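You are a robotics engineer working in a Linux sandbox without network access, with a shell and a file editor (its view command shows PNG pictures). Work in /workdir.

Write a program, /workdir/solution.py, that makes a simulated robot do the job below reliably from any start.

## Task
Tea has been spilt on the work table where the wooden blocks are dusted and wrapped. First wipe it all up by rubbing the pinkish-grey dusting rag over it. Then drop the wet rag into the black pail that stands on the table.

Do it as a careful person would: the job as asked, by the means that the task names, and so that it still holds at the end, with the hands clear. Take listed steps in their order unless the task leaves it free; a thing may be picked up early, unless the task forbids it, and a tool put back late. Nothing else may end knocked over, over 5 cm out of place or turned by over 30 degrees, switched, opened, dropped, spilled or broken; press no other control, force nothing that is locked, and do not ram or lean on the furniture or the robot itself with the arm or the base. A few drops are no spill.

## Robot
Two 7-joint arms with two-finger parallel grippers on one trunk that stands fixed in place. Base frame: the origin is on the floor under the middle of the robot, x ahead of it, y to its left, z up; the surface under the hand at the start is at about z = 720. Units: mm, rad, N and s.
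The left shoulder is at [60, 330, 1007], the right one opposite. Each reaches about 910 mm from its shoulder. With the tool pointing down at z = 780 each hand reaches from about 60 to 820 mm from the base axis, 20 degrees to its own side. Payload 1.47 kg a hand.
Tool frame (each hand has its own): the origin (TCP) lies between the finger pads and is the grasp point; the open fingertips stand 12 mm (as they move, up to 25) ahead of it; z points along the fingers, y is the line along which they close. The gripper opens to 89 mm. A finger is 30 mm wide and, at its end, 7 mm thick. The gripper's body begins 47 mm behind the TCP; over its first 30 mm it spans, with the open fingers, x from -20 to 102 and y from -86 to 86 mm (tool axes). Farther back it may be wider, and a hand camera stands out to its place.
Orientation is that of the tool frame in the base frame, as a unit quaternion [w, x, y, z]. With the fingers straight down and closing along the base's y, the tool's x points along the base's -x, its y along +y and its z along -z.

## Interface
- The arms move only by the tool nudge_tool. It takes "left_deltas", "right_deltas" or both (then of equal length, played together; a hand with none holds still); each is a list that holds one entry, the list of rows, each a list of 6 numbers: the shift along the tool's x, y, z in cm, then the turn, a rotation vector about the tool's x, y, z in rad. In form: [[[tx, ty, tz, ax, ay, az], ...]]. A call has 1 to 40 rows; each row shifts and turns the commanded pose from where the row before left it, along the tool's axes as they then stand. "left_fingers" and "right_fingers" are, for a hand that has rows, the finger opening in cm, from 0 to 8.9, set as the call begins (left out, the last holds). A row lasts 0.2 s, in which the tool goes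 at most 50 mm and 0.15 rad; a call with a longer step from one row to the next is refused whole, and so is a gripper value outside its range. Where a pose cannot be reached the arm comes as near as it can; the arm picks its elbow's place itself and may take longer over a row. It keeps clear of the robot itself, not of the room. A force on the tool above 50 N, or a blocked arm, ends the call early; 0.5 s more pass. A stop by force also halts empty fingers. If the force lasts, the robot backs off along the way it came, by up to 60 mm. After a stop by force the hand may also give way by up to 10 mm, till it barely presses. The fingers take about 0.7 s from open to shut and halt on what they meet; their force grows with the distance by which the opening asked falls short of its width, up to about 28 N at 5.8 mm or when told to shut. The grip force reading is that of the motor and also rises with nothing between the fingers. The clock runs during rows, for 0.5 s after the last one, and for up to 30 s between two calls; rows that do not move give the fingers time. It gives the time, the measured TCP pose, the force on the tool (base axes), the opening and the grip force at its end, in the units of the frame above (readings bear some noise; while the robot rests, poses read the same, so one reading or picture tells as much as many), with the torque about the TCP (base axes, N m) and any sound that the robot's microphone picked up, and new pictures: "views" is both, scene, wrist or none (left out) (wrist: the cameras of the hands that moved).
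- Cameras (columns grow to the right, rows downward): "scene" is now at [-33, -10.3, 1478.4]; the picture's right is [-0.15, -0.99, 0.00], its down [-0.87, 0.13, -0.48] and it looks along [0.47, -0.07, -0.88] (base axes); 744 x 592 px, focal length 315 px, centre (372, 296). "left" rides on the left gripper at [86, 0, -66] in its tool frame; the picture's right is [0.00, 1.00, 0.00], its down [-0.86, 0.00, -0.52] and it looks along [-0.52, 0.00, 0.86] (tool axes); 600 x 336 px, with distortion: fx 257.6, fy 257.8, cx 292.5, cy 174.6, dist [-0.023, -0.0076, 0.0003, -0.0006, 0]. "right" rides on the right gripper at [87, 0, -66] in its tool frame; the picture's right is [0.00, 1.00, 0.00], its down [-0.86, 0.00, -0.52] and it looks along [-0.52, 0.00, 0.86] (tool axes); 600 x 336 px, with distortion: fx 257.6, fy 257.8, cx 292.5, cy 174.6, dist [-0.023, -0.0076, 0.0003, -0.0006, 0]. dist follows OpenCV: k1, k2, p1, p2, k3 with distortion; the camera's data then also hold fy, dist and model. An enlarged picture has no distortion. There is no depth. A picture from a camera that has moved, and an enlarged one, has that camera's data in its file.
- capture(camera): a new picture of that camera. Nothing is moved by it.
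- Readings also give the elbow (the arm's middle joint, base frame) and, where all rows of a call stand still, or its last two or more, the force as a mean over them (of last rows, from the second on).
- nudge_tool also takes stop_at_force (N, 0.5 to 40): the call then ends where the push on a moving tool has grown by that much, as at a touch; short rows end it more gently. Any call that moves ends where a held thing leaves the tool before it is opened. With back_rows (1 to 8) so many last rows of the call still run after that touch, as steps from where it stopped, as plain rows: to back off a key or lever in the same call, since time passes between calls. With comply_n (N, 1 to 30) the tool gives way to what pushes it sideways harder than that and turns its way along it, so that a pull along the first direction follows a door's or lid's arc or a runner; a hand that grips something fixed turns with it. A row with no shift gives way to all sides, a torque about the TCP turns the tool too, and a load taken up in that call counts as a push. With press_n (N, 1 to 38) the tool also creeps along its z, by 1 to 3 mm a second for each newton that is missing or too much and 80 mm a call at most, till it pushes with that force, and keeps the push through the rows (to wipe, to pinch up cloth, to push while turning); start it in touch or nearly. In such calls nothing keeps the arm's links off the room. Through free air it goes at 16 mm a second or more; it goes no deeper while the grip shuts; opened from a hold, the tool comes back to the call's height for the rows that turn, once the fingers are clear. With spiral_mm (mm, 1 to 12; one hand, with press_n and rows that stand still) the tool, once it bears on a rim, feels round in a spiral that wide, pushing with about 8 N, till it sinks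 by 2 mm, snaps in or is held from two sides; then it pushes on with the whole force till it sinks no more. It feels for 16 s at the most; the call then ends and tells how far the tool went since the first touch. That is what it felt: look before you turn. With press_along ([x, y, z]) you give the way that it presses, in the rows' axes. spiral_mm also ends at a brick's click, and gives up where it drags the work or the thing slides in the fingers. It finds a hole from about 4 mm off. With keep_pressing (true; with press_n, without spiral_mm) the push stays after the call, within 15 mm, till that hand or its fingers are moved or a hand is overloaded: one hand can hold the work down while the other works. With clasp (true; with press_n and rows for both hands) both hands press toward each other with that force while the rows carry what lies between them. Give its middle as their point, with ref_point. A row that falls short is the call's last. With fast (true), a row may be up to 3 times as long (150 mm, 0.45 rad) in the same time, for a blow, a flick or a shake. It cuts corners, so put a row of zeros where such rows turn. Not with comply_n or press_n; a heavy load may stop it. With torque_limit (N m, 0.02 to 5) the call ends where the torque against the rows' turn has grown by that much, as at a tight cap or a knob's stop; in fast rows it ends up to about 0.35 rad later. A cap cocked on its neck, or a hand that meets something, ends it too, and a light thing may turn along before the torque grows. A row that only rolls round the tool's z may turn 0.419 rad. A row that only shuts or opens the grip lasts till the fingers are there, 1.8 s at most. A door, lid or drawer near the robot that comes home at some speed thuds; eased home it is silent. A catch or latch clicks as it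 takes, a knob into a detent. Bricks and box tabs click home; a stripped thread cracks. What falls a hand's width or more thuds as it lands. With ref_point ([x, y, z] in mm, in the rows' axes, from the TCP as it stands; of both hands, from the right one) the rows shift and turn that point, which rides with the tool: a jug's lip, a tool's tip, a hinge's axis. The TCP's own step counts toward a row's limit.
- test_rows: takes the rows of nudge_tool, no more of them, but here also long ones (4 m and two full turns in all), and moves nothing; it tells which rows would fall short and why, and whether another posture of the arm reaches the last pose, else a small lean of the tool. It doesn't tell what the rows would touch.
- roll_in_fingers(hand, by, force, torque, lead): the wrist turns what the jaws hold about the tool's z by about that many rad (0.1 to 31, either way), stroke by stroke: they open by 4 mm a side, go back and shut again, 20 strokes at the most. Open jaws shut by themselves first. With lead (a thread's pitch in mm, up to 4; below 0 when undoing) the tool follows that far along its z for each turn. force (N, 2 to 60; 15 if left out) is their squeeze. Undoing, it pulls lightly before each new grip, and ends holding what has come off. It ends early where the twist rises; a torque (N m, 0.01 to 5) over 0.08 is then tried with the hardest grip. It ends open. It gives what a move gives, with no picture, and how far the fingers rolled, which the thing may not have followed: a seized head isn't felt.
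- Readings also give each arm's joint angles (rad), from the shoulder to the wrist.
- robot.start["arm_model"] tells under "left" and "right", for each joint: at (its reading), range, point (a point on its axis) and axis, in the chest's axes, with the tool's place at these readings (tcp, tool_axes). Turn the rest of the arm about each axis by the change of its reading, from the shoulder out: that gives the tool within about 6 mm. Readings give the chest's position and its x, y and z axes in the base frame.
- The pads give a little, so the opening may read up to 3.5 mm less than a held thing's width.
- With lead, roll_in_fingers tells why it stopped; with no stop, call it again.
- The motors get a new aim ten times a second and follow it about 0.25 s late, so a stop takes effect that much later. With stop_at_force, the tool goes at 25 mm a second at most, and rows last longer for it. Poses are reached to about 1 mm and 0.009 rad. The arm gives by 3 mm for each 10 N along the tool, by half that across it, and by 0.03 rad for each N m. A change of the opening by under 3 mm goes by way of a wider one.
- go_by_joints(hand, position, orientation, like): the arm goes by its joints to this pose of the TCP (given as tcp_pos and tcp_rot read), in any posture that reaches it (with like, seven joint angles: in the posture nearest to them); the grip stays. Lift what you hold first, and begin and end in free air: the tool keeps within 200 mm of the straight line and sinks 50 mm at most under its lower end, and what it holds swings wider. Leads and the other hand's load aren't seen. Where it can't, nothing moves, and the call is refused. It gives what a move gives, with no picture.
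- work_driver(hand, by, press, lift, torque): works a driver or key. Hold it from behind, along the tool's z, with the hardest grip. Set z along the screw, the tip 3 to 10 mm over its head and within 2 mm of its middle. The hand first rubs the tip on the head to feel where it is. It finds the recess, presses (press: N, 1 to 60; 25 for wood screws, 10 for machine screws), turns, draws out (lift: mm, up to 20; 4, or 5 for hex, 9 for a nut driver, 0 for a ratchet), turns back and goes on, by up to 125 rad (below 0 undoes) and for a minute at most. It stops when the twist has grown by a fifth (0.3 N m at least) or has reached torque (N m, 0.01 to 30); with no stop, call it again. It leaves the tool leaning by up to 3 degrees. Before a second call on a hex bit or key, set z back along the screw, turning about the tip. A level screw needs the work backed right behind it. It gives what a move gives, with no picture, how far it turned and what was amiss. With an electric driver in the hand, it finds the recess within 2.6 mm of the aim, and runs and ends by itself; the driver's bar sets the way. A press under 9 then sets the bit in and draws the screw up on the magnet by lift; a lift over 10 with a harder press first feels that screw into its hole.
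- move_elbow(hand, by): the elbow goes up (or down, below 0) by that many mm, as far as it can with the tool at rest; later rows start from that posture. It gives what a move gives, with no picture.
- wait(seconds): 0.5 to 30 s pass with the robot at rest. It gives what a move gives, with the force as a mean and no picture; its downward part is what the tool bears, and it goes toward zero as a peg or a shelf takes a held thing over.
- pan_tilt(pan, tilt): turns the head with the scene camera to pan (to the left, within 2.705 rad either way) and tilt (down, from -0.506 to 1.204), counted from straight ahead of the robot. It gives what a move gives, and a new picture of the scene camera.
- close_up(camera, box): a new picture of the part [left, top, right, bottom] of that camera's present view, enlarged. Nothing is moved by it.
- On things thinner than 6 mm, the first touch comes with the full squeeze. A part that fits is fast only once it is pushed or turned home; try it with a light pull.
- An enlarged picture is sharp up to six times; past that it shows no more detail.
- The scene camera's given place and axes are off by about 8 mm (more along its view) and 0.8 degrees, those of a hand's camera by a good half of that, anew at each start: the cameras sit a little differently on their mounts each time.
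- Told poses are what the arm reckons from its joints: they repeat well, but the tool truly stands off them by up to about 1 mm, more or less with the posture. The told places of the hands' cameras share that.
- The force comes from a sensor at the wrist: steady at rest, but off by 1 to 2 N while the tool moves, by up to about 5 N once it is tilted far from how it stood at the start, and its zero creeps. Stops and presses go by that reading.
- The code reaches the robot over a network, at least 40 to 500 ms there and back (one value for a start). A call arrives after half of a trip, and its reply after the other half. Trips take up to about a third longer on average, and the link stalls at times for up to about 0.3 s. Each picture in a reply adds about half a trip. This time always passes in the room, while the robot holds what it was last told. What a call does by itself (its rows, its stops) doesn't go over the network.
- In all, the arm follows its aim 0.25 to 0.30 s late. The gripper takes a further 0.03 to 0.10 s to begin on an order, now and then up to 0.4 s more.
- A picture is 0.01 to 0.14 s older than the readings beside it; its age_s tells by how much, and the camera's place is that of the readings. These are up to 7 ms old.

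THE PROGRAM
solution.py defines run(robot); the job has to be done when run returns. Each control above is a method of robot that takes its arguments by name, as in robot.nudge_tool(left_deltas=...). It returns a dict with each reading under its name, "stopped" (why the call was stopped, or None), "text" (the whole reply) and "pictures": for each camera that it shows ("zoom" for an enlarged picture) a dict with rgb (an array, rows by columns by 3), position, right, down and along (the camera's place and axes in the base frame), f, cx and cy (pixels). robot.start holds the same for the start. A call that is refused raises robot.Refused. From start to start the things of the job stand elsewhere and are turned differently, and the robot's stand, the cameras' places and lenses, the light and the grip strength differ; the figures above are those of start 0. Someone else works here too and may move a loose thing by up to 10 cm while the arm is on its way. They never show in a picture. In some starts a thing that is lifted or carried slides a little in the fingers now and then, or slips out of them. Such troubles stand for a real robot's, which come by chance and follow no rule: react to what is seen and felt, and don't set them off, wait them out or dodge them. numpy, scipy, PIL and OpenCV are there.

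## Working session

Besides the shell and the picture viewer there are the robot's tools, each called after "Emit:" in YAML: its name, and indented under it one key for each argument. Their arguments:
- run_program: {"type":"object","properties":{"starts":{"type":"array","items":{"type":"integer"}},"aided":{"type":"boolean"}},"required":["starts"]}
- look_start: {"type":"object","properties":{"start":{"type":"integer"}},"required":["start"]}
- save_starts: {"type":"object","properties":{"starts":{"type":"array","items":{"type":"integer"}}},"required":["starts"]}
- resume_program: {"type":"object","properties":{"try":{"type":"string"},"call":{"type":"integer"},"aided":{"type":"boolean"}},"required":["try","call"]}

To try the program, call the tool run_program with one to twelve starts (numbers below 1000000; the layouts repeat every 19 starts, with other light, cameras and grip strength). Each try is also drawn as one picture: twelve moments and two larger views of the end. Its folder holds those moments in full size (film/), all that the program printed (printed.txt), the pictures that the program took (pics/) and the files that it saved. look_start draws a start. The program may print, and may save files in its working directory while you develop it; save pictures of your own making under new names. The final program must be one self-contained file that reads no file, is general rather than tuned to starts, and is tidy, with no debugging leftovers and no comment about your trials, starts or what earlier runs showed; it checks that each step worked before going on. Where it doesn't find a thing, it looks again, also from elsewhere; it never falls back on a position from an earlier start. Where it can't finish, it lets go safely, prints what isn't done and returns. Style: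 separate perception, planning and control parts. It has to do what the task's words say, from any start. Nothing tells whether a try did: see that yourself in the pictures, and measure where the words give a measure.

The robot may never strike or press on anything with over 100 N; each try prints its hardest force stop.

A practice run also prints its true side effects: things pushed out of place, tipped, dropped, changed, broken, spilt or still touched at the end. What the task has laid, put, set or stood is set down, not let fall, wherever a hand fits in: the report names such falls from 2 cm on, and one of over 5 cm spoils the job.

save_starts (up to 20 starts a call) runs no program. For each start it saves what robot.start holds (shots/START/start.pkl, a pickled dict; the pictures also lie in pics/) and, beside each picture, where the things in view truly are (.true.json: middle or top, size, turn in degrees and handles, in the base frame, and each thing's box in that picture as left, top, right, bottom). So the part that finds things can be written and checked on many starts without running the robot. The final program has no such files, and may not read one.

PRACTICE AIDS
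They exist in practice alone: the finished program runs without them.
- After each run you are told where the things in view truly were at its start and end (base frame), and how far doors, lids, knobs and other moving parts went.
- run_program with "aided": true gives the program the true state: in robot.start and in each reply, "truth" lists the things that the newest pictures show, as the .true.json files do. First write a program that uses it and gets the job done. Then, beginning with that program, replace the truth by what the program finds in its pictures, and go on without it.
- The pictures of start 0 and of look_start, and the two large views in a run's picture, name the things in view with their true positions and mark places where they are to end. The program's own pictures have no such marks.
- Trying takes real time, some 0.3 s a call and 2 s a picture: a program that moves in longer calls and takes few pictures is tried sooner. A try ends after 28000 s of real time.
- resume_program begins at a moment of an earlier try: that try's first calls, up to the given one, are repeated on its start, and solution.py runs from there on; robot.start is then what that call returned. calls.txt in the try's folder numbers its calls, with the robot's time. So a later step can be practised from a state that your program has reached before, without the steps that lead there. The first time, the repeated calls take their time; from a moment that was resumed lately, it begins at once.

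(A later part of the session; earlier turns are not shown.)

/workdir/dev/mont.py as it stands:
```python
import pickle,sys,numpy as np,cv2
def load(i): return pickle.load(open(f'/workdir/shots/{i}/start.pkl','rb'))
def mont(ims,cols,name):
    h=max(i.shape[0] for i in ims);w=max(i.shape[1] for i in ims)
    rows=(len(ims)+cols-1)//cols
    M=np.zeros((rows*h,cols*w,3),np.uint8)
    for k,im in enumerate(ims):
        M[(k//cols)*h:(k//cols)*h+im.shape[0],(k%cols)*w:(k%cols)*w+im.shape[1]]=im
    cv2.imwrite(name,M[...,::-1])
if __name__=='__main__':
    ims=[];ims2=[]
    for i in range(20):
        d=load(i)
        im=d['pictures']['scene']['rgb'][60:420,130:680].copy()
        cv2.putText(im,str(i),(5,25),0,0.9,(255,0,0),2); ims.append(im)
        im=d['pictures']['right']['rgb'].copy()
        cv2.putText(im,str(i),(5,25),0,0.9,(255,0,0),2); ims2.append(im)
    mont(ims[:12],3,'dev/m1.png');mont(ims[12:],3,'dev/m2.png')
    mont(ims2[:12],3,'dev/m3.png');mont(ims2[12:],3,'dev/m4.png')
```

View /workdir/dev/m1.png

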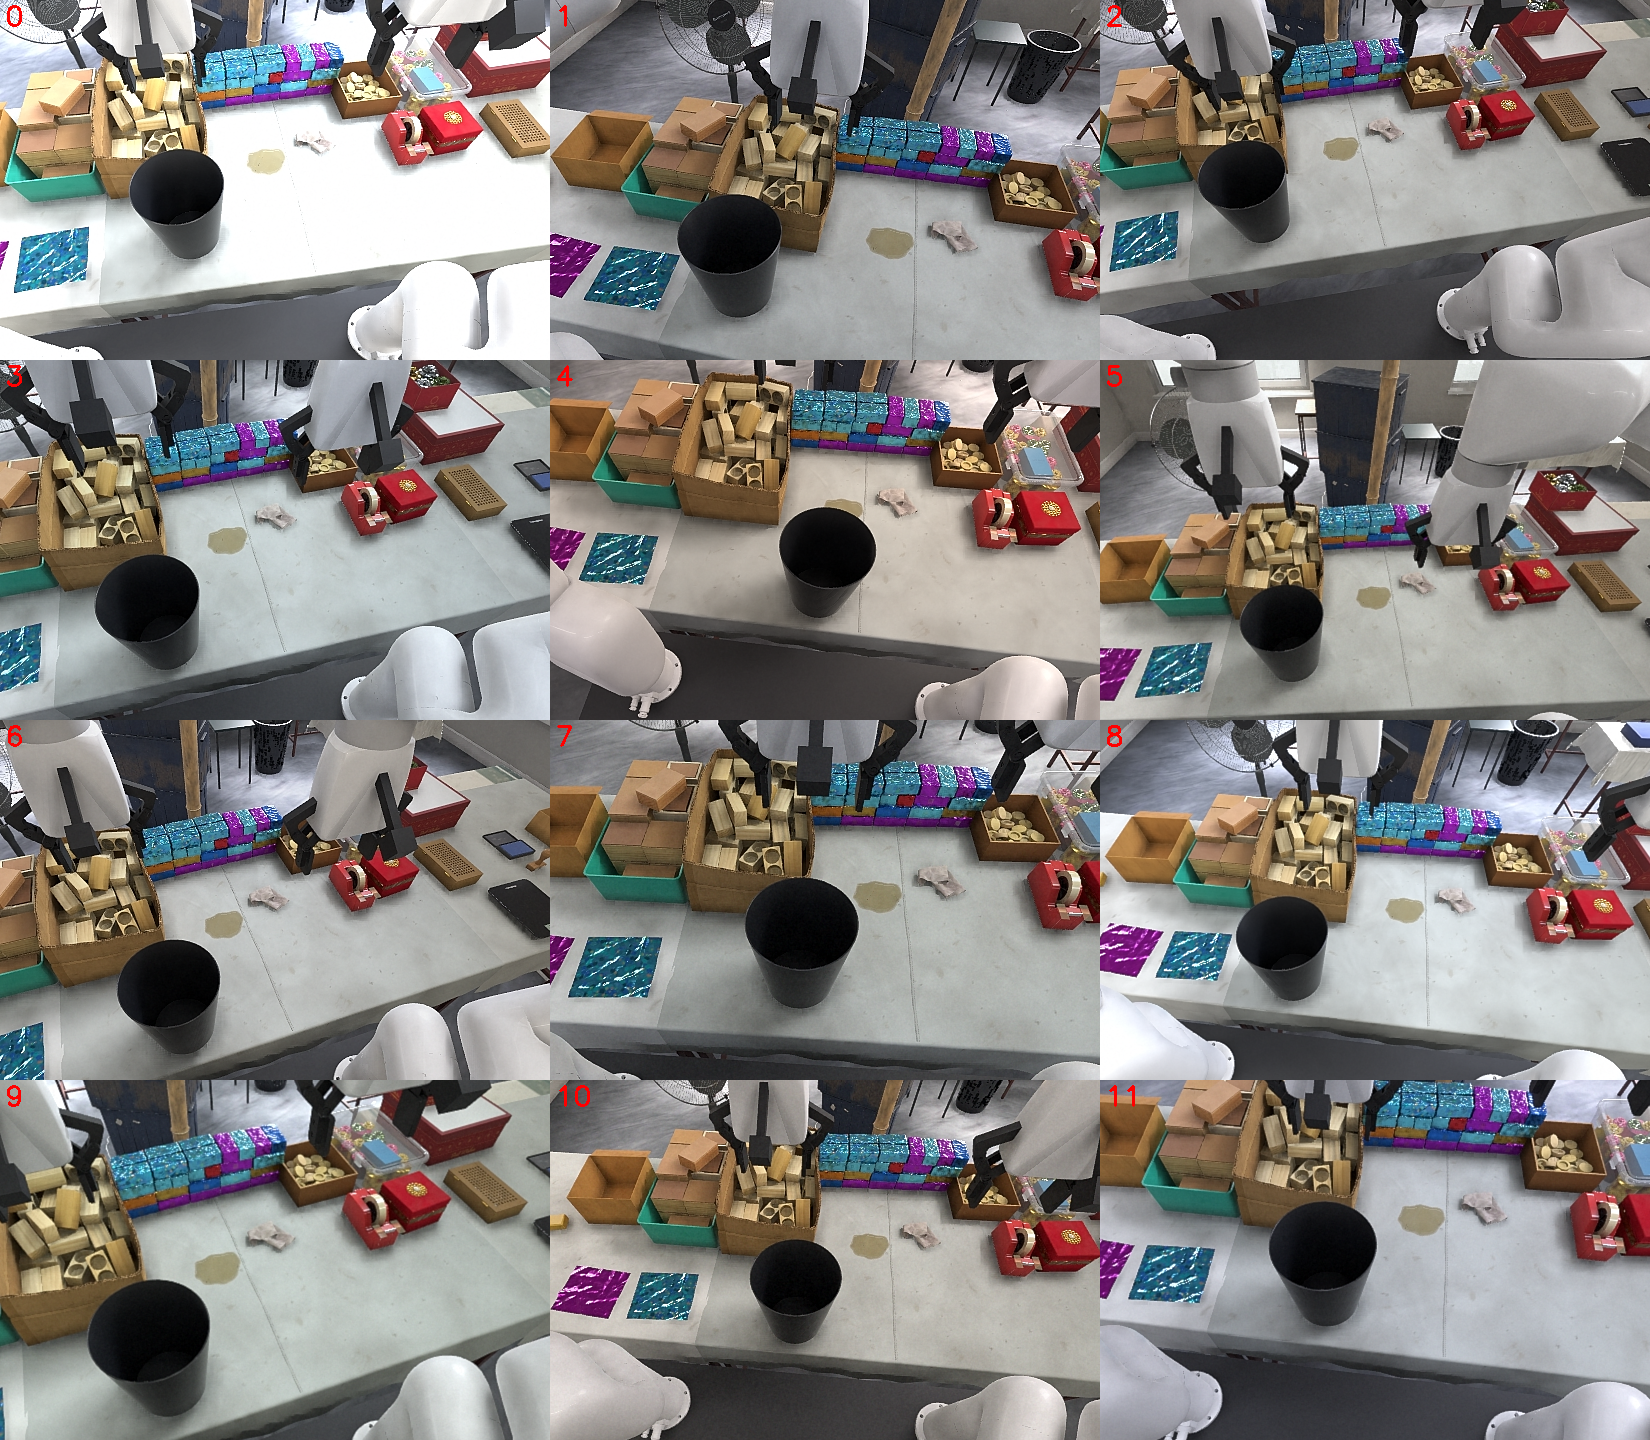

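View /workdir/dev/m3.png

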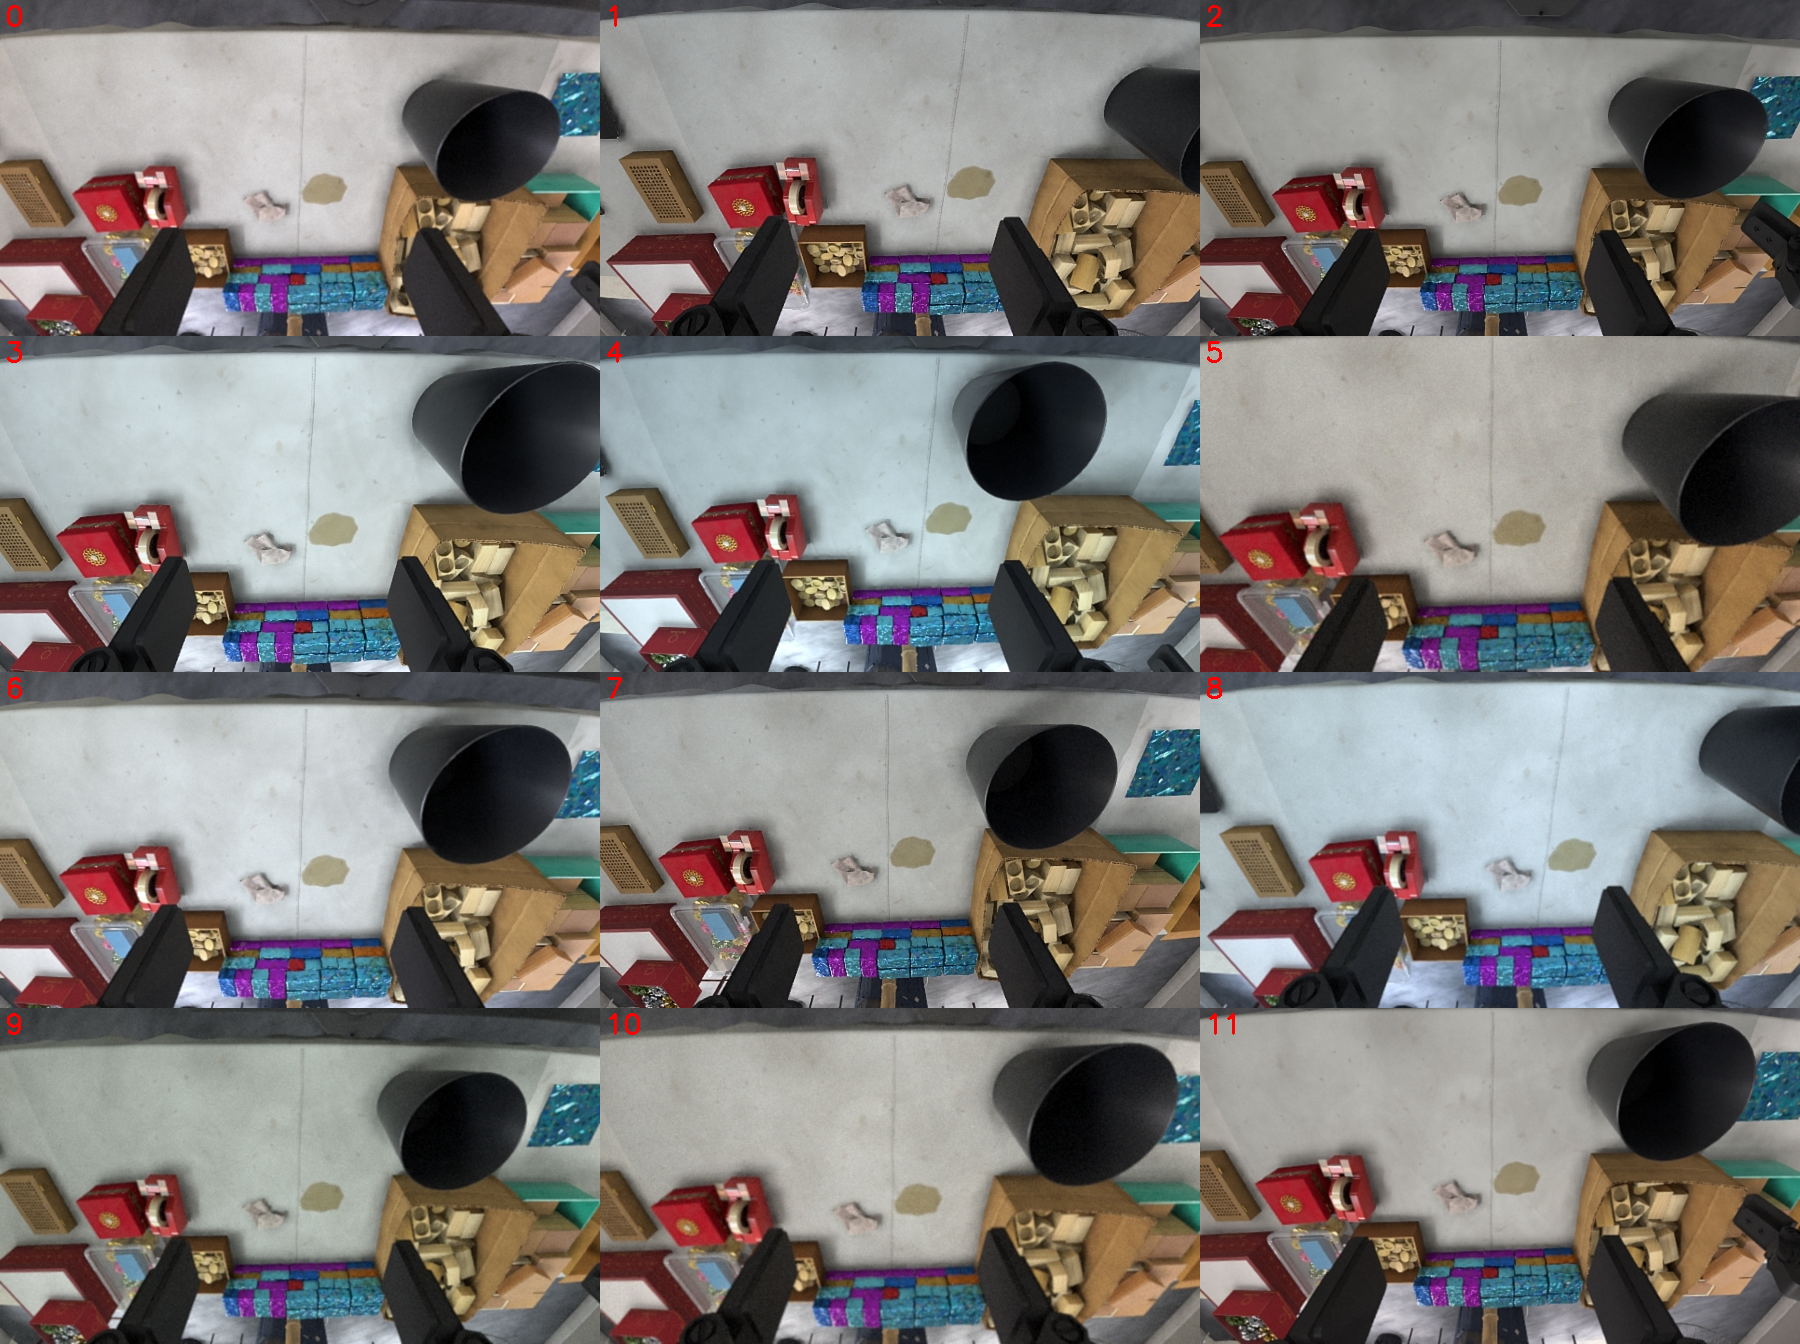

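View /workdir/dev/m4.png

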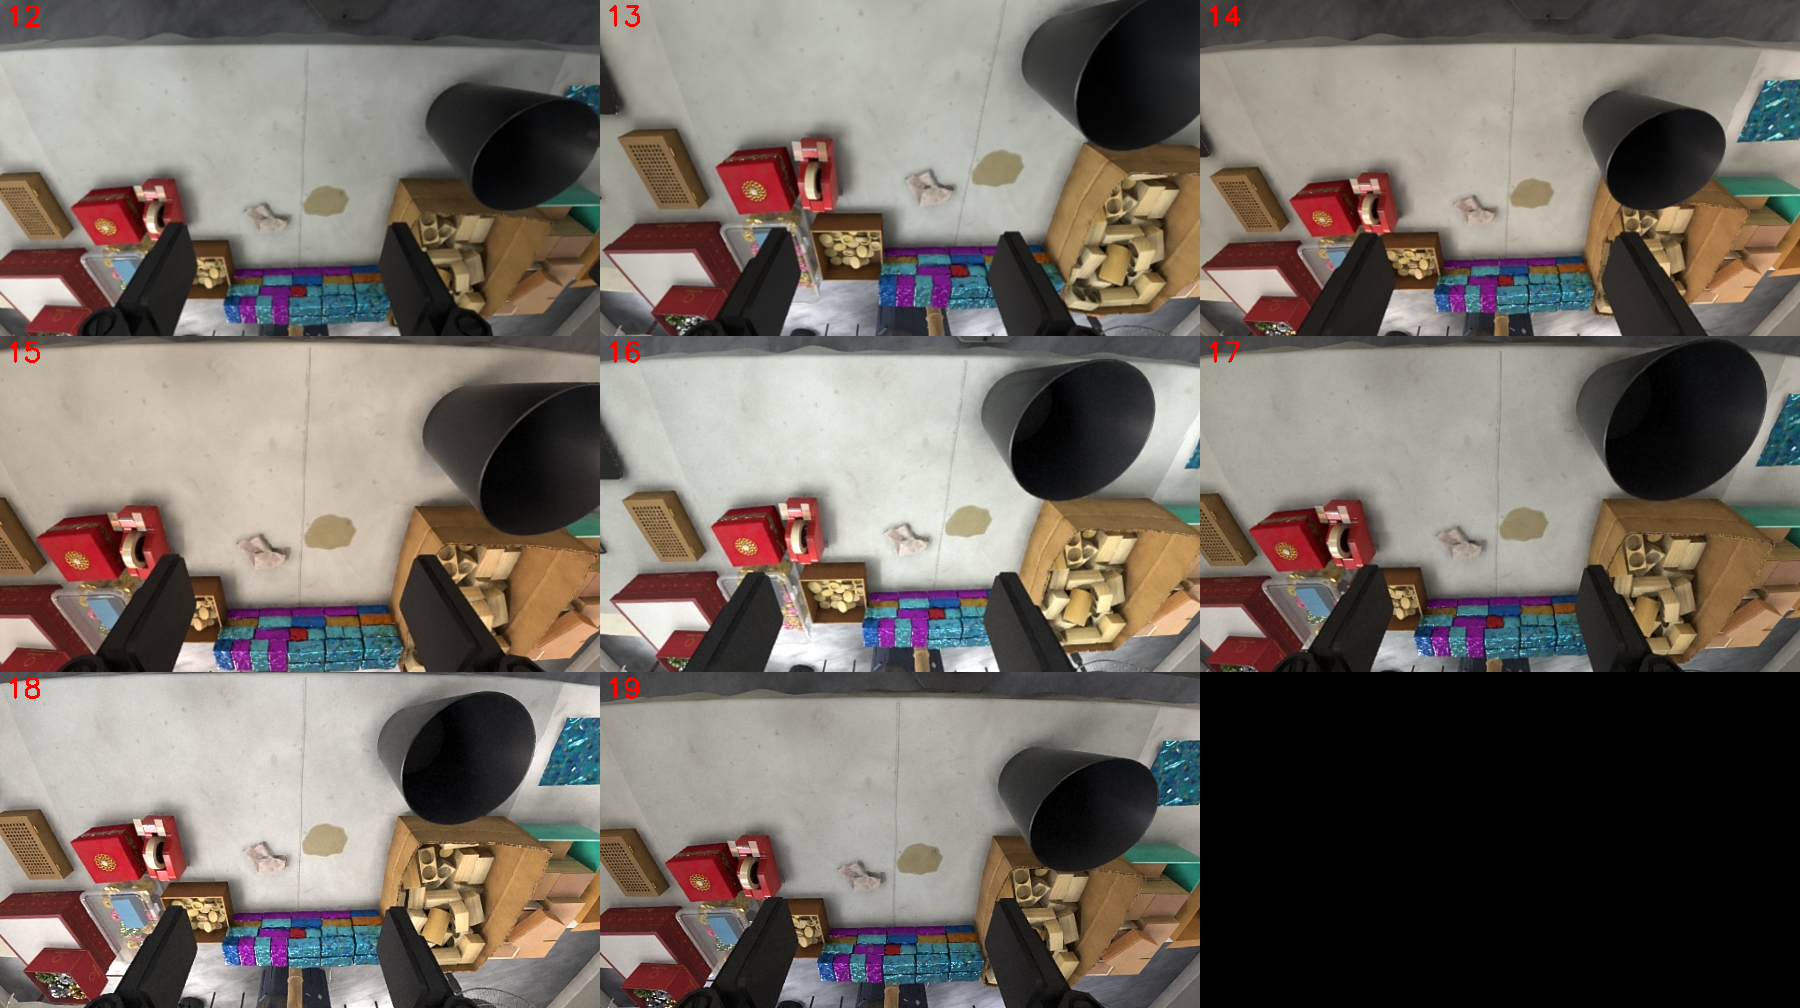

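```bash
cd /workdir; cat > dev/geo.py <<'E'
import numpy as np,cv2,json,pickle
def project(p,P):
    d=np.asarray(P,float)-np.asarray(p['position'])
    z=d@np.asarray(p['along']);x=d@np.asarray(p['right'])/z;y=d@np.asarray(p['down'])/z
    if p.get('dist') is not None:
        k1,k2,p1,p2,k3=p['dist'];r=x*x+y*y;g=1+k1*r+k2*r*r+k3*r**3
        x,y=x*g+2*p1*x*y+p2*(r+2*x*x),y*g+p1*(r+2*y*y)+2*p2*x*y
    return p['cx']+p['f']*x,p['cy']+p.get('fy',p['f'])*y
def ortho(p,x0,x1,y0,y1,s=1.0,z=720):
    X,Y=np.meshgrid(np.arange(x1,x0,-s),np.arange(y1,y0,-s),indexing='ij')
    u,v=project(p,np.stack([X,Y,np.full_like(X,z)],-1))
    return cv2.remap(p['rgb'],(u-.5).astype('f4'),(v-.5).astype('f4'),cv2.INTER_CUBIC)
def loadpic(path):
    p=json.load(open(path.replace('.png','.json')));p['rgb']=cv2.imread(path)[...,::-1].copy()
    for k in ('position','right','down','along'): p[k]=np.array(p[k])
    return p
E
cd dev; python3 -c "
from geo import *;from mont import *
ims=[]
for i,c in ((13,'right'),(13,'left'),(13,'scene')):
    im=ortho(load(i)['pictures'][c],200,1000,-700,200,1.5)
    for x in range(200,1001,100): cv2.putText(im,str(x),(0,int((1000-x)/1.5)),0,.4,(255,0,0));im[min(int((1000-x)/1.5),im.shape[0]-1),::4]=(255,0,0)
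    for y in range(-700,201,100): cv2.putText(im,str(y),(int((200-y)/1.5),12),0,.4,(255,0,0));im[::4,min(int((200-y)/1.5),im.shape[1]-1)]=(255,0,0)
    ims.append(im)
mont(ims,3,'o.png')
"
```

```text
(no output)
```

View /workdir/dev/o.png

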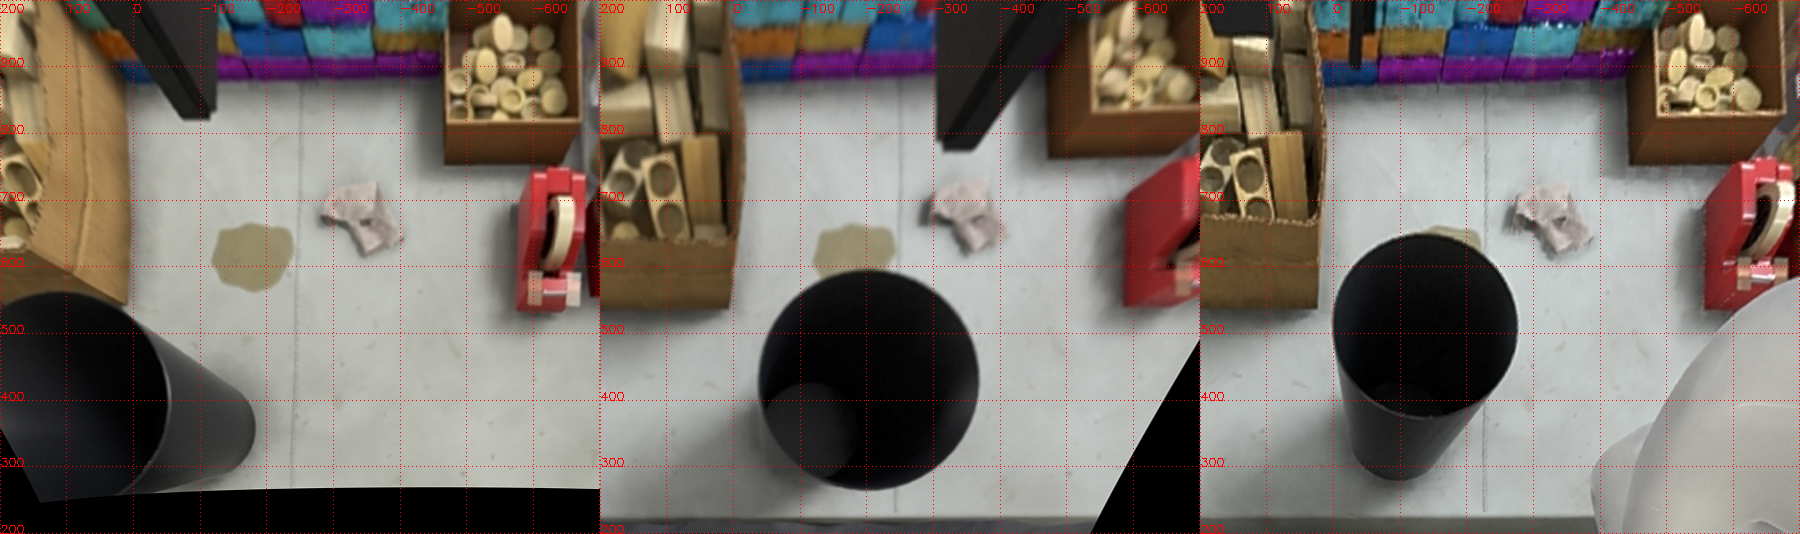

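```bash
cd /workdir; cat > dev/lib0.py <<'E'
import numpy as np, cv2
from scipy.spatial.transform import Rotation as Rot

def quat(q): return Rot.from_quat([q[1],q[2],q[3],q[0]])
def down(yaw=0.0, lean=0.0):
    return Rot.from_euler('z',yaw)*Rot.from_euler('y',np.pi-lean)
class Arm:
    def __init__(s,robot,side):
        s.robot=robot;s.side=side;s.last=robot.start
    @property
    def pos(s): return np.array(s.last[s.side+'_tcp_pos'],float)
    @property
    def rot(s): return quat(s.last[s.side+'_tcp_rot'])
    def rows(s,way,step=45,turn=0.14):
        p,r=s.pos,s.rot;out=[]
        for P,R in way:
            P=np.asarray(P,float);R=r if R is None else R
            rv=(r.inv()*R).as_rotvec()
            n=max(1,int(np.ceil(max(np.linalg.norm(P-p)/step,np.linalg.norm(rv)/turn))))
            d=(P-p)/n
            for k in range(n):
                out.append([*(r.inv().apply(d)/10),*(rv/n)]); r=r*Rot.from_rotvec(rv/n)
            p=P
        return [[float(a) for a in o] for o in out]
    def send(s,rows,fingers=None,**kw):
        a={s.side+'_deltas':[rows]}
        if fingers is not None: a[s.side+'_fingers']=fingers/10
        s.last=s.robot.nudge_tool(**a,**kw)
        l=s.last;k=s.side
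        print('t',l['time_s'],l[k+'_tcp_pos'],l[k+'_tcp_rot'],'F',l[k+'_ft_force'],'M',l[k+'_moment'],'w',l[k+'_gripper_width'],l[k+'_finger_force'],'el',l[k+'_elbow'],'stop',l['stopped'])
        if 'truth' in l and kw.get('views'): print('   ',l['truth'])
        return l
    def go(s,P,R=None,step=45,hold=0,**kw):
        return s.send(s.rows([(P,R)],step)+[[0]*6]*hold,**kw)
E
cat > dev/exp1.py <<'E'
def project(p,P):
    d=np.asarray(P,float)-np.asarray(p['position'])
    z=d@p['along'];return p['cx']+p['f']*(d@p['right'])/z,p['cy']+p['f']*(d@p['down'])/z
def zoom(robot,sc,P,h=45):
    u,v=project(sc,P)
    return robot.close_up(camera='scene',box=[int(u-h*1.25),int(v-h),int(u+h*1.25),int(v+h)])
def run(robot):
    print(robot.start['truth'])
    sc=robot.start['pictures']['scene']
    a=Arm(robot,'right')
    rag=np.array([674,-344,727.]);sp=np.array([610,-180,720.])
    r=zoom(robot,sc,(rag+sp)/2,60);print(r['text'],{k:v for k,v in r['pictures']['zoom'].items() if k!='rgb'},r['pictures']['zoom']['rgb'].shape)
    a.go([560,-280,1000],down(),views='both',hold=1)
    a.go([rag[0],rag[1],830],down(),views='both',hold=1)
    r=a.go([rag[0],rag[1],760],down(),fingers=70,views='wrist')
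    r=a.go([rag[0],rag[1],720],down(),stop_at_force=4,step=4,views='wrist');print(r['text'])
    r=a.send([[0]*6]*6,fingers=0,press_n=4,views='wrist');print(r['text'])
    a.go([rag[0],rag[1],860],down(),step=20,views='both',hold=2)
    zoom(robot,sc,a.pos)
    a.go([sp[0],sp[1],800],down(),step=20,views='both',hold=2)
    r=a.go([sp[0],sp[1],720],down(),stop_at_force=4,step=4,views='both');print(r['text'])
    zoom(robot,sc,a.pos)
    p=a.pos
    r=a.send(a.rows([(p+[0,-80,0],None)],10),press_n=6,views='both');print(r['text'])
    zoom(robot,sc,a.pos)
    a.go(a.pos+[0,0,120],down(),step=20)
    a.go([500,-250,900],down(),step=20,views='both')
    zoom(robot,sc,sp)
E
cat dev/lib0.py dev/exp1.py > solution.py
```

```text
(no output)
```

Emit:
run_program:
  starts: [0]
  aided: true

```text
start 0: the program ran to its end; ended at 30 s after 16 calls; force stops 0; side effects: rag is still touched; rag was laid on the spill, not wiped over it; picture: runs/002_start0/film.png
truly, at the start (base frame, mm): dusting rag middle [674.0, -344.0, 727.0], its own corners [[644.0, -391.0, 730.0], [621.0, -381.0, 722.0], [664.0, -323.0, 731.0], [651.0, -299.0, 721.0]], 32% lying open; black pail middle [386.0, 66.0, 830.0], turned 176.0 degrees
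truly, at the end (base frame, mm): dusting rag middle [497.0, -249.0, 882.0], its own corners [[469.0, -263.0, 863.0], [447.0, -267.0, 872.0], [488.0, -248.0, 883.0], [481.0, -240.0, 849.0]], 12% lying open; black pail middle [386.0, 66.0, 830.0], turned 176.0 degrees; wooden holder block middle [584.0, 35.0, 741.0], turned 0.0 degrees; tape strip middle [536.0, -585.0, 786.0], turned -91.0 degrees; wooden holder block middle [675.0, 45.0, 770.0], turned -174.0 degrees; tape roll middle [610.0, -612.0, 782.0], turned to 0.0 degrees (shut 0.0, open 360.0); wooden holder block middle [657.0, 93.0, 761.0], turned -167.0 degrees; tape strip middle [535.0, -636.0, 786.0], turned -91.0 degrees; wooden holder block middle [768.0, 33.0, 780.0], turned -175.0 degrees; holographic blue parcel middle [901.0, -233.0, 840.0], turned -87.0 degrees; tape dispenser middle [616.0, -612.0, 756.0], turned -91.0 degrees; dark blue parcel middle [891.0, -223.0, 772.0], turned -88.0 degrees; holographic blue parcel middle [895.0, -136.0, 840.0], turned -87.0 degrees; foil-wrapped parcel middle [902.0, -323.0, 806.0], turned -90.0 degrees; plain pale blue parcel middle [895.0, -317.0, 772.0], turned -88.0 degrees; wooden holder block middle [734.0, 64.0, 741.0], turned -3.0 degrees
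truly, parts that move: tape roll turns from 0 (shut) to 360 (open) degrees: 0 at the start, 0 to 0 on the way, 0 at the end
s': [[529.0, -262.0, 895.0], [532.0, -241.0, 893.0], [441.0, -236.0, 876.0], [447.0, -267.0, 872.0]], 'top_z': 917.0, 'own_corners': [[468.0, -263.0, 863.0], [447.0, -267.0, 872.0], [487.0, -248.0, 883.0], [480.0, -240.0, 849.0]], 'lies_open': 0.12}, {'name': 'black pail', 'centre': [386.0, 66.0, 830.0], 'size': [200.0, 195.0, 220.0], 'yaw': 176.0, 'tilt': 0, 'foot_top_z': [720.0, 940.0]}, {'name': 'wooden holder block', 'centre': [584.0, 35.0, 741.0], 'size': [92.0, 45.0, 33.0], 'yaw': 0.0, 'tilt': 180, 'foot_top_z': [725.0, 758.0]}, {'name': 'tape strip', 'centre': [536.0, -585.0, 786.0], 'size': [18.0, 44.0, 0.0], 'yaw': -91.0, 'tilt': 0, 'foot_top_z': [786.0, 786.0]}, {'name': 'wooden holder block', 'centre': [675.0, 45.0, 770.0], 'size': [92.0, 45.0, 33.0], 'yaw': -174.0, 'tilt': 134, 'foot_top_z': [725.0, 814.0]}, {'name': 'tape roll', 'centre': [610.0, -612.0, 782.0], 'moves': 'turns', 'axis': [-0.02, -1.0, 0.0], 'pivot': [610.0, -612.0, 782.0], 'now': 0.0, 'shut_open': [0.0, 360.0]}, {'name': 'wooden holder block', 'centre': [657.0, 93.0, 761.0], 'size': [92.0, 45.0, 33.0], 'yaw': -167.0, 'tilt': 25, 'foot_top_z': [725.0, 797.0]}, {'name': 'tape strip', 'centre': [535.0, -636.0, 786.0], 'size': [18.0, 44.0, 0.0], 'yaw': -91.0, 'tilt': 0, 'foot_top_z': [786.0, 786.0]}, {'name': 'wooden holder block', 'centre': [768.0, 33.0, 780.0], 'size': [92.0, 45.0, 33.0], 'yaw': -175.0, 'tilt': 78, 'foot_top_z': [753.0, 807.0]}, {'name': 'holographic blue parcel', 'centre': [901.0, -233.0, 840.0], 'size': [93.0, 46.0, 34.0], 'yaw': -87.0, 'tilt': 0, 'foot_top_z': [823.0, 858.0]}, {'name': 'tape dispenser', 'centre': [616.0, -612.0, 756.0], 'size': [72.0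, 170.0, 73.0], 'yaw': -91.0, 'tilt': 0, 'foot_top_z': [720.0, 793.0]}, {'name': 'dark blue parcel', 'centre': [891.0, -223.0, 772.0], 'size': [93.0, 46.0, 34.0], 'yaw': -88.0, 'tilt': 0, 'foot_top_z': [754.0, 789.0]}, {'name': 'holographic blue parcel', 'centre': [895.0, -136.0, 840.0], 'size': [93.0, 46.0, 34.0], 'yaw': -87.0, 'tilt': 0, 'foot_top_z': [823.0, 858.0]}, {'name': 'foil-wrapped parcel', 'centre': [902.0, -323.0, 806.0], 'size': [93.0, 46.0, 34.0], 'yaw': -90.0, 'tilt': 0, 'foot_top_z': [789.0, 823.0]}, {'name': 'plain pale blue parcel', 'centre': [895.0, -317.0, 772.0], 'size': [93.0, 46.0, 34.0], 'yaw': -88.0, 'tilt': 0, 'foot_top_z': [754.0, 789.0]}, {'name': 'wooden holder block', 'centre': [734.0, 64.0, 741.0], 'size': [92.0, 45.0, 33.0], 'yaw': -3.0, 'tilt': 180, 'foot_top_z': [725.0, 758.0]}]
```

```bash
cd /workdir/runs/002_start0; ls . pics film; grep -v "'name'" printed.txt | cut -c1-330 | grep -v "^left\|^chest\|^head"; cat calls.txt | cut -c1-150
```

```text
.:
calls.txt
film
film.png
pics
printed.txt
solution.py

film:
00_0s.png
01_3s.png
02_6s.png
03_6s.png
04_13s.png
05_15s.png
06_19s.png
07_23s.png
08_26s.png
09_26s.png
10_30s.png
11_30s.png

pics:
000_left.json
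000_left.png
000_right.json
000_right.png
000_scene.json
000_scene.png
001_zoom.json
001_zoom.png
002_right.json
002_right.png
002_scene.json
002_scene.png
003_right.json
003_right.png
003_scene.json
003_scene.png
004_right.json
004_right.png
005_right.json
005_right.png
006_right.json
006_right.png
008_right.json
008_right.png
008_scene.json
008_scene.png
009_zoom.json
009_zoom.png
010_right.json
010_right.png
010_scene.json
010_scene.png
011_right.json
011_right.png
011_scene.json
011_scene.png
012_zoom.json
012_zoom.png
013_right.json
013_right.png
013_scene.json
013_scene.png
014_zoom.json
014_zoom.png
016_right.json
016_right.png
016_scene.json
016_scene.png
017_zoom.json
017_zoom.png
4.93 times; it has an f, cx and cy of its own {'position': array([ -33. ,  -10.3, 1478.4]), 'right': array([-0.1469, -0.9891,  0.    ]), 'down': array([-0.8704,  0.1293, -0.4751]), 'along': array([ 0.4699, -0.0698, -0.8799]), 'f': 1555.0, 'cx': 140.1, 'cy': 705.5, 'age_s': 0.1} (592, 744, 3)
t 3.5 [560.4, -279.5, 999.6] [-0.002, 0.0, 1.0, 0.0] F [0.0, 0.4, -0.3] M [-0.07, -0.01, 0.0] w 88.7 0.0 el [200.1, -501.1, 1206.9] stop None
t 5.5 [674.1, -344.0, 830.3] [0.001, 0.001, 1.0, 0.0] F [0.2, 0.3, -0.3] M [-0.06, 0.01, 0.0] w 88.7 0.0 el [279.1, -497.8, 1118.9] stop None
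t 7.0 [674.6, -343.6, 760.7] [0.002, 0.001, 1.0, 0.0] F [-0.1, 0.4, 0.2] M [-0.07, 0.01, 0.02] w 70.0 0.0 el [289.0, -502.0, 1089.0] stop None
t 9.3 [674.6, -343.1, 740.7] [0.002, -0.003, 1.0, 0.001] F [0.0, 0.5, 1.7] M [-0.07, -0.03, 0.0] w 70.0 0.0 el [292.0, -502.1, 1078.8] stop stopped in row 8 (right hand): the force on the tool changed by as much as was asked; the commanded pose now lies on the row's line, as far along as the tool got
time_s: 9.3
right_tcp_pos: [674.6, -343.1, 740.7]
right_tcp_rot: [0.002, -0.003, 1.0, 0.001]
right_ft_force: [0.0, 0.5, 1.7]
right_moment: [-0.07, -0.03, 0.0]
right_gripper_width: 70.0
right_finger_force: 0.0
right_joint angles: [2.334, -1.255, -1.963, 1.504, -1.208, 1.216, -2.58]
right_elbow: [292.0, -502.1, 1078.8]
right joints allow a turn about the tool's z of: [6.109, -0.524]
stopped in row 8 (right hand): the force on the tool changed by as much as was asked; the commanded pose now lies on the row's line, as far along as the tool got
t 12.9 [674.8, -342.6, 748.4] [0.001, -0.003, 1.0, 0.002] F [0.5, 1.8, 3.4] M [-0.03, -0.01, 0.01] w 5.9 21.0 el [291.1, -501.9, 1082.0] stop None
time_s: 12.9
right_tcp_pos: [674.8, -342.6, 748.4]
right_tcp_rot: [0.001, -0.003, 1.0, 0.002]
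right_ft_force: [0.5, 1.8, 3.4]
right_mean force: [0.97, 1.79, 4.46]
right_moment: [-0.03, -0.01, 0.01]
right_gripper_width: 5.9
right_finger_force: 21.0
right_joint angles: [2.332, -1.246, -1.953, 1.504, -1.199, 1.23, -2.581]
right_elbow: [291.1, -501.9, 1082.0]
right joints allow a turn about the tool's z of: [6.109, -0.524]
t 15.3 [673.4, -344.9, 857.2] [-0.002, 0.0, 1.0, -0.001] F [0.3, 0.5, -0.3] M [-0.08, 0.04, 0.02] w 5.6 20.4 el [277.0, -495.0, 1127.0] stop None
t 18.9 [610.5, -179.9, 799.7] [0.002, -0.001, 1.0, -0.002] F [0.2, 0.7, -0.2] M [-0.12, 0.03, 0.01] w 5.6 20.3 el [300.9, -461.0, 1121.8] stop None
t 22.8 [612.1, -179.4, 749.0] [0.0, 0.003, 1.0, -0.001] F [0.1, 0.0, 1.2] M [-0.05, 0.0, 0.0] w 5.6 20.4 el [311.9, -459.0, 1097.9] stop stopped in row 15 (right hand): the force on the tool changed by as much as was asked; the commanded pose now lies on the row's line, as far along as the tool got
time_s: 22.8
right_tcp_pos: [612.1, -179.4, 749.0]
right_tcp_rot: [0.0, 0.003, 1.0, -0.001]
right_ft_force: [0.1, 0.0, 1.2]
right_moment: [-0.05, 0.0, 0.0]
right_gripper_width: 5.6
right_finger_force: 20.4
right_joint angles: [2.494, -1.192, -1.925, 1.714, -1.22, 1.192, -2.204]
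right_elbow: [311.9, -459.0, 1097.9]
right joints allow a turn about the tool's z of: [5.585, -0.873]
stopped in row 15 (right hand): the force on the tool changed by as much as was asked; the commanded pose now lies on the row's line, as far along as the tool got
t 25.5 [611.5, -257.1, 748.1] [0.002, 0.003, 1.0, 0.004] F [0.6, 3.5, 6.5] M [0.06, 0.04, 0.02] w 5.9 20.9 el [283.1, -502.0, 1103.0] stop None
time_s: 25.5
right_tcp_pos: [611.5, -257.1, 748.1]
right_tcp_rot: [0.002, 0.003, 1.0, 0.004]
right_ft_force: [0.6, 3.5, 6.5]
right_moment: [0.06, 0.04, 0.02]
right_gripper_width: 5.9
right_finger_force: 20.9
right_joint angles: [2.307, -1.176, -1.915, 1.791, -1.229, 1.168, -2.32]
right_elbow: [283.1, -502.0, 1103.0]
right joints allow a turn about the tool's z of: [5.934, -0.698]
t 27.9 [612.4, -259.1, 864.5] [-0.003, -0.002, 1.0, -0.003] F [0.2, 0.5, -0.2] M [-0.07, 0.03, 0.0] w 5.6 20.6 el [262.0, -495.0, 1150.2] stop None
t 29.8 [498.7, -249.4, 899.5] [0.0, 0.002, 1.0, -0.004] F [0.1, 0.3, -0.6] M [-0.05, 0.03, 0.01] w 5.6 20.1 el [183.9, -530.9, 1188.1] stop None
1 0.1 s close_up
2 3.5 s nudge_tool
3 5.5 s nudge_tool
4 7.0 s nudge_tool
5 9.3 s nudge_tool
6 12.9 s nudge_tool
7 15.3 s nudge_tool
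8 15.7 s close_up
9 18.9 s nudge_tool
10 22.8 s nudge_tool
11 23.1 s close_up
12 25.5 s nudge_tool
13 25.9 s close_up
14 27.9 s nudge_tool
15 29.8 s nudge_tool
16 30.1 s close_up
```

View /workdir/runs/002_start0/film.png

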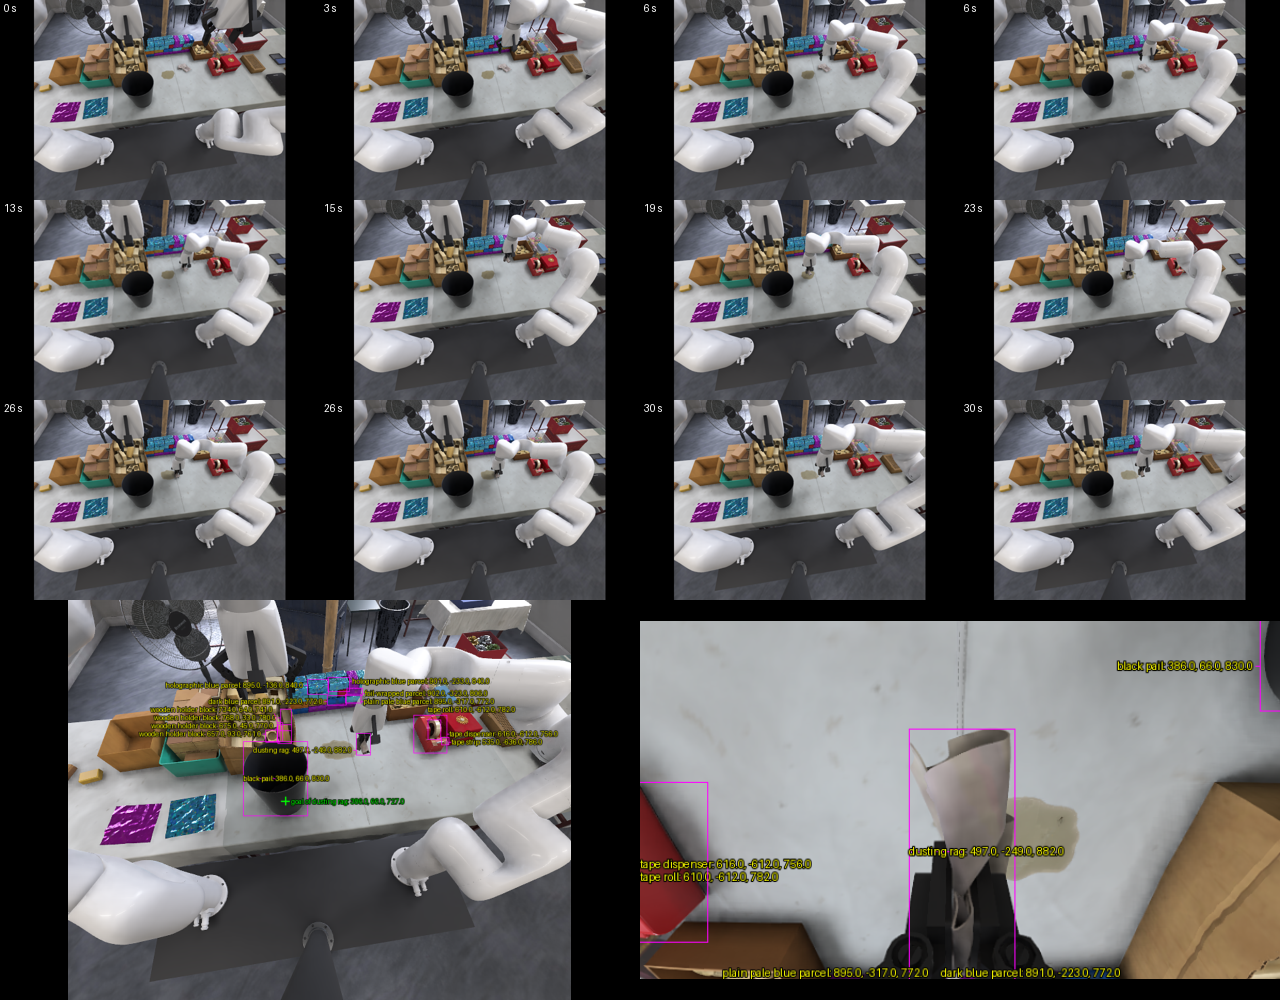

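```bash
cd /workdir; cat > dev/show.py <<'E'
import sys,glob,cv2,os
from mont import mont
run=sys.argv[1];cols=int(sys.argv[2]);W=int(sys.argv[3]);ims=[]
for pat in sys.argv[4:]:
    for f in sorted(glob.glob(f'/workdir/runs/{run}*/pics/{pat}*.png')):
        im=cv2.imread(f)[...,::-1];im=cv2.resize(im,(W,int(im.shape[0]*W/im.shape[1])),interpolation=cv2.INTER_AREA).copy()
        cv2.putText(im,f.split('/')[3]+' '+os.path.basename(f)[:-4],(3,14),0,.45,(255,0,0));ims.append(im)
mont(ims,cols,'/workdir/dev/o.png')
E
python3 dev/show.py 002 4 450 001_zoom 009_zoom 012_zoom 017_zoom 002_right 003_right 005_right 006_right 008_right 010_right 011_right 013_right
```

```text
(no output)
```

View /workdir/dev/o.png

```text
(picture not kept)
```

```bash
cd /workdir; cat > dev/exp2.py <<'E'
def project(p,P):
    d=np.asarray(P,float)-np.asarray(p['position'])
    z=d@p['along'];return p['cx']+p['f']*(d@p['right'])/z,p['cy']+p['f']*(d@p['down'])/z
def zoom(robot,sc,P,h=45):
    u,v=project(sc,P)
    return robot.close_up(camera='scene',box=[int(u-h*1.25),int(v-h),int(u+h*1.25),int(v+h)])
def run(robot):
    sc=robot.start['pictures']['scene']
    a=Arm(robot,'right')
    rag=np.array([674,-344,727.]);sp=np.array([610,-180,720.])
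    a.go([rag[0],rag[1],900],down())
    r=a.go([rag[0],rag[1],760],down(),fingers=70)
    r=a.go([rag[0],rag[1],720],down(),stop_at_force=4,step=4)
    r=a.send([[0]*6]*6,fingers=0,press_n=4)
    a.go([rag[0],rag[1],800],down(),step=20)
    for k in range(4):
        a.go([sp[0],sp[1]-70,775],down(),step=30)
        r=a.go([sp[0],sp[1]-70,720],down(),stop_at_force=4,step=4)
        z=a.pos[2];way=[];th=0;rad=70
        while rad>3:
            th+=min(10/rad,1);rad=70-25*max(0,th-np.pi)/(2*np.pi)
            way.append(([sp[0]+.85*rad*np.sin(th),sp[1]-rad*np.cos(th),z],down()))
        for i in range(0,len(way),40):
            w=[([p[0],p[1],a.pos[2]],R) for p,R in way[i:i+40]]
            a.send(a.rows(w,30),press_n=6,views='wrist')
        a.go(a.pos+[0,0,60],down(),step=20)
        a.go([640,-320,880],down(),step=30,views='wrist')
        zoom(robot,sc,sp)
E
cat dev/lib0.py dev/exp2.py > solution.py
```

```text
(no output)
```

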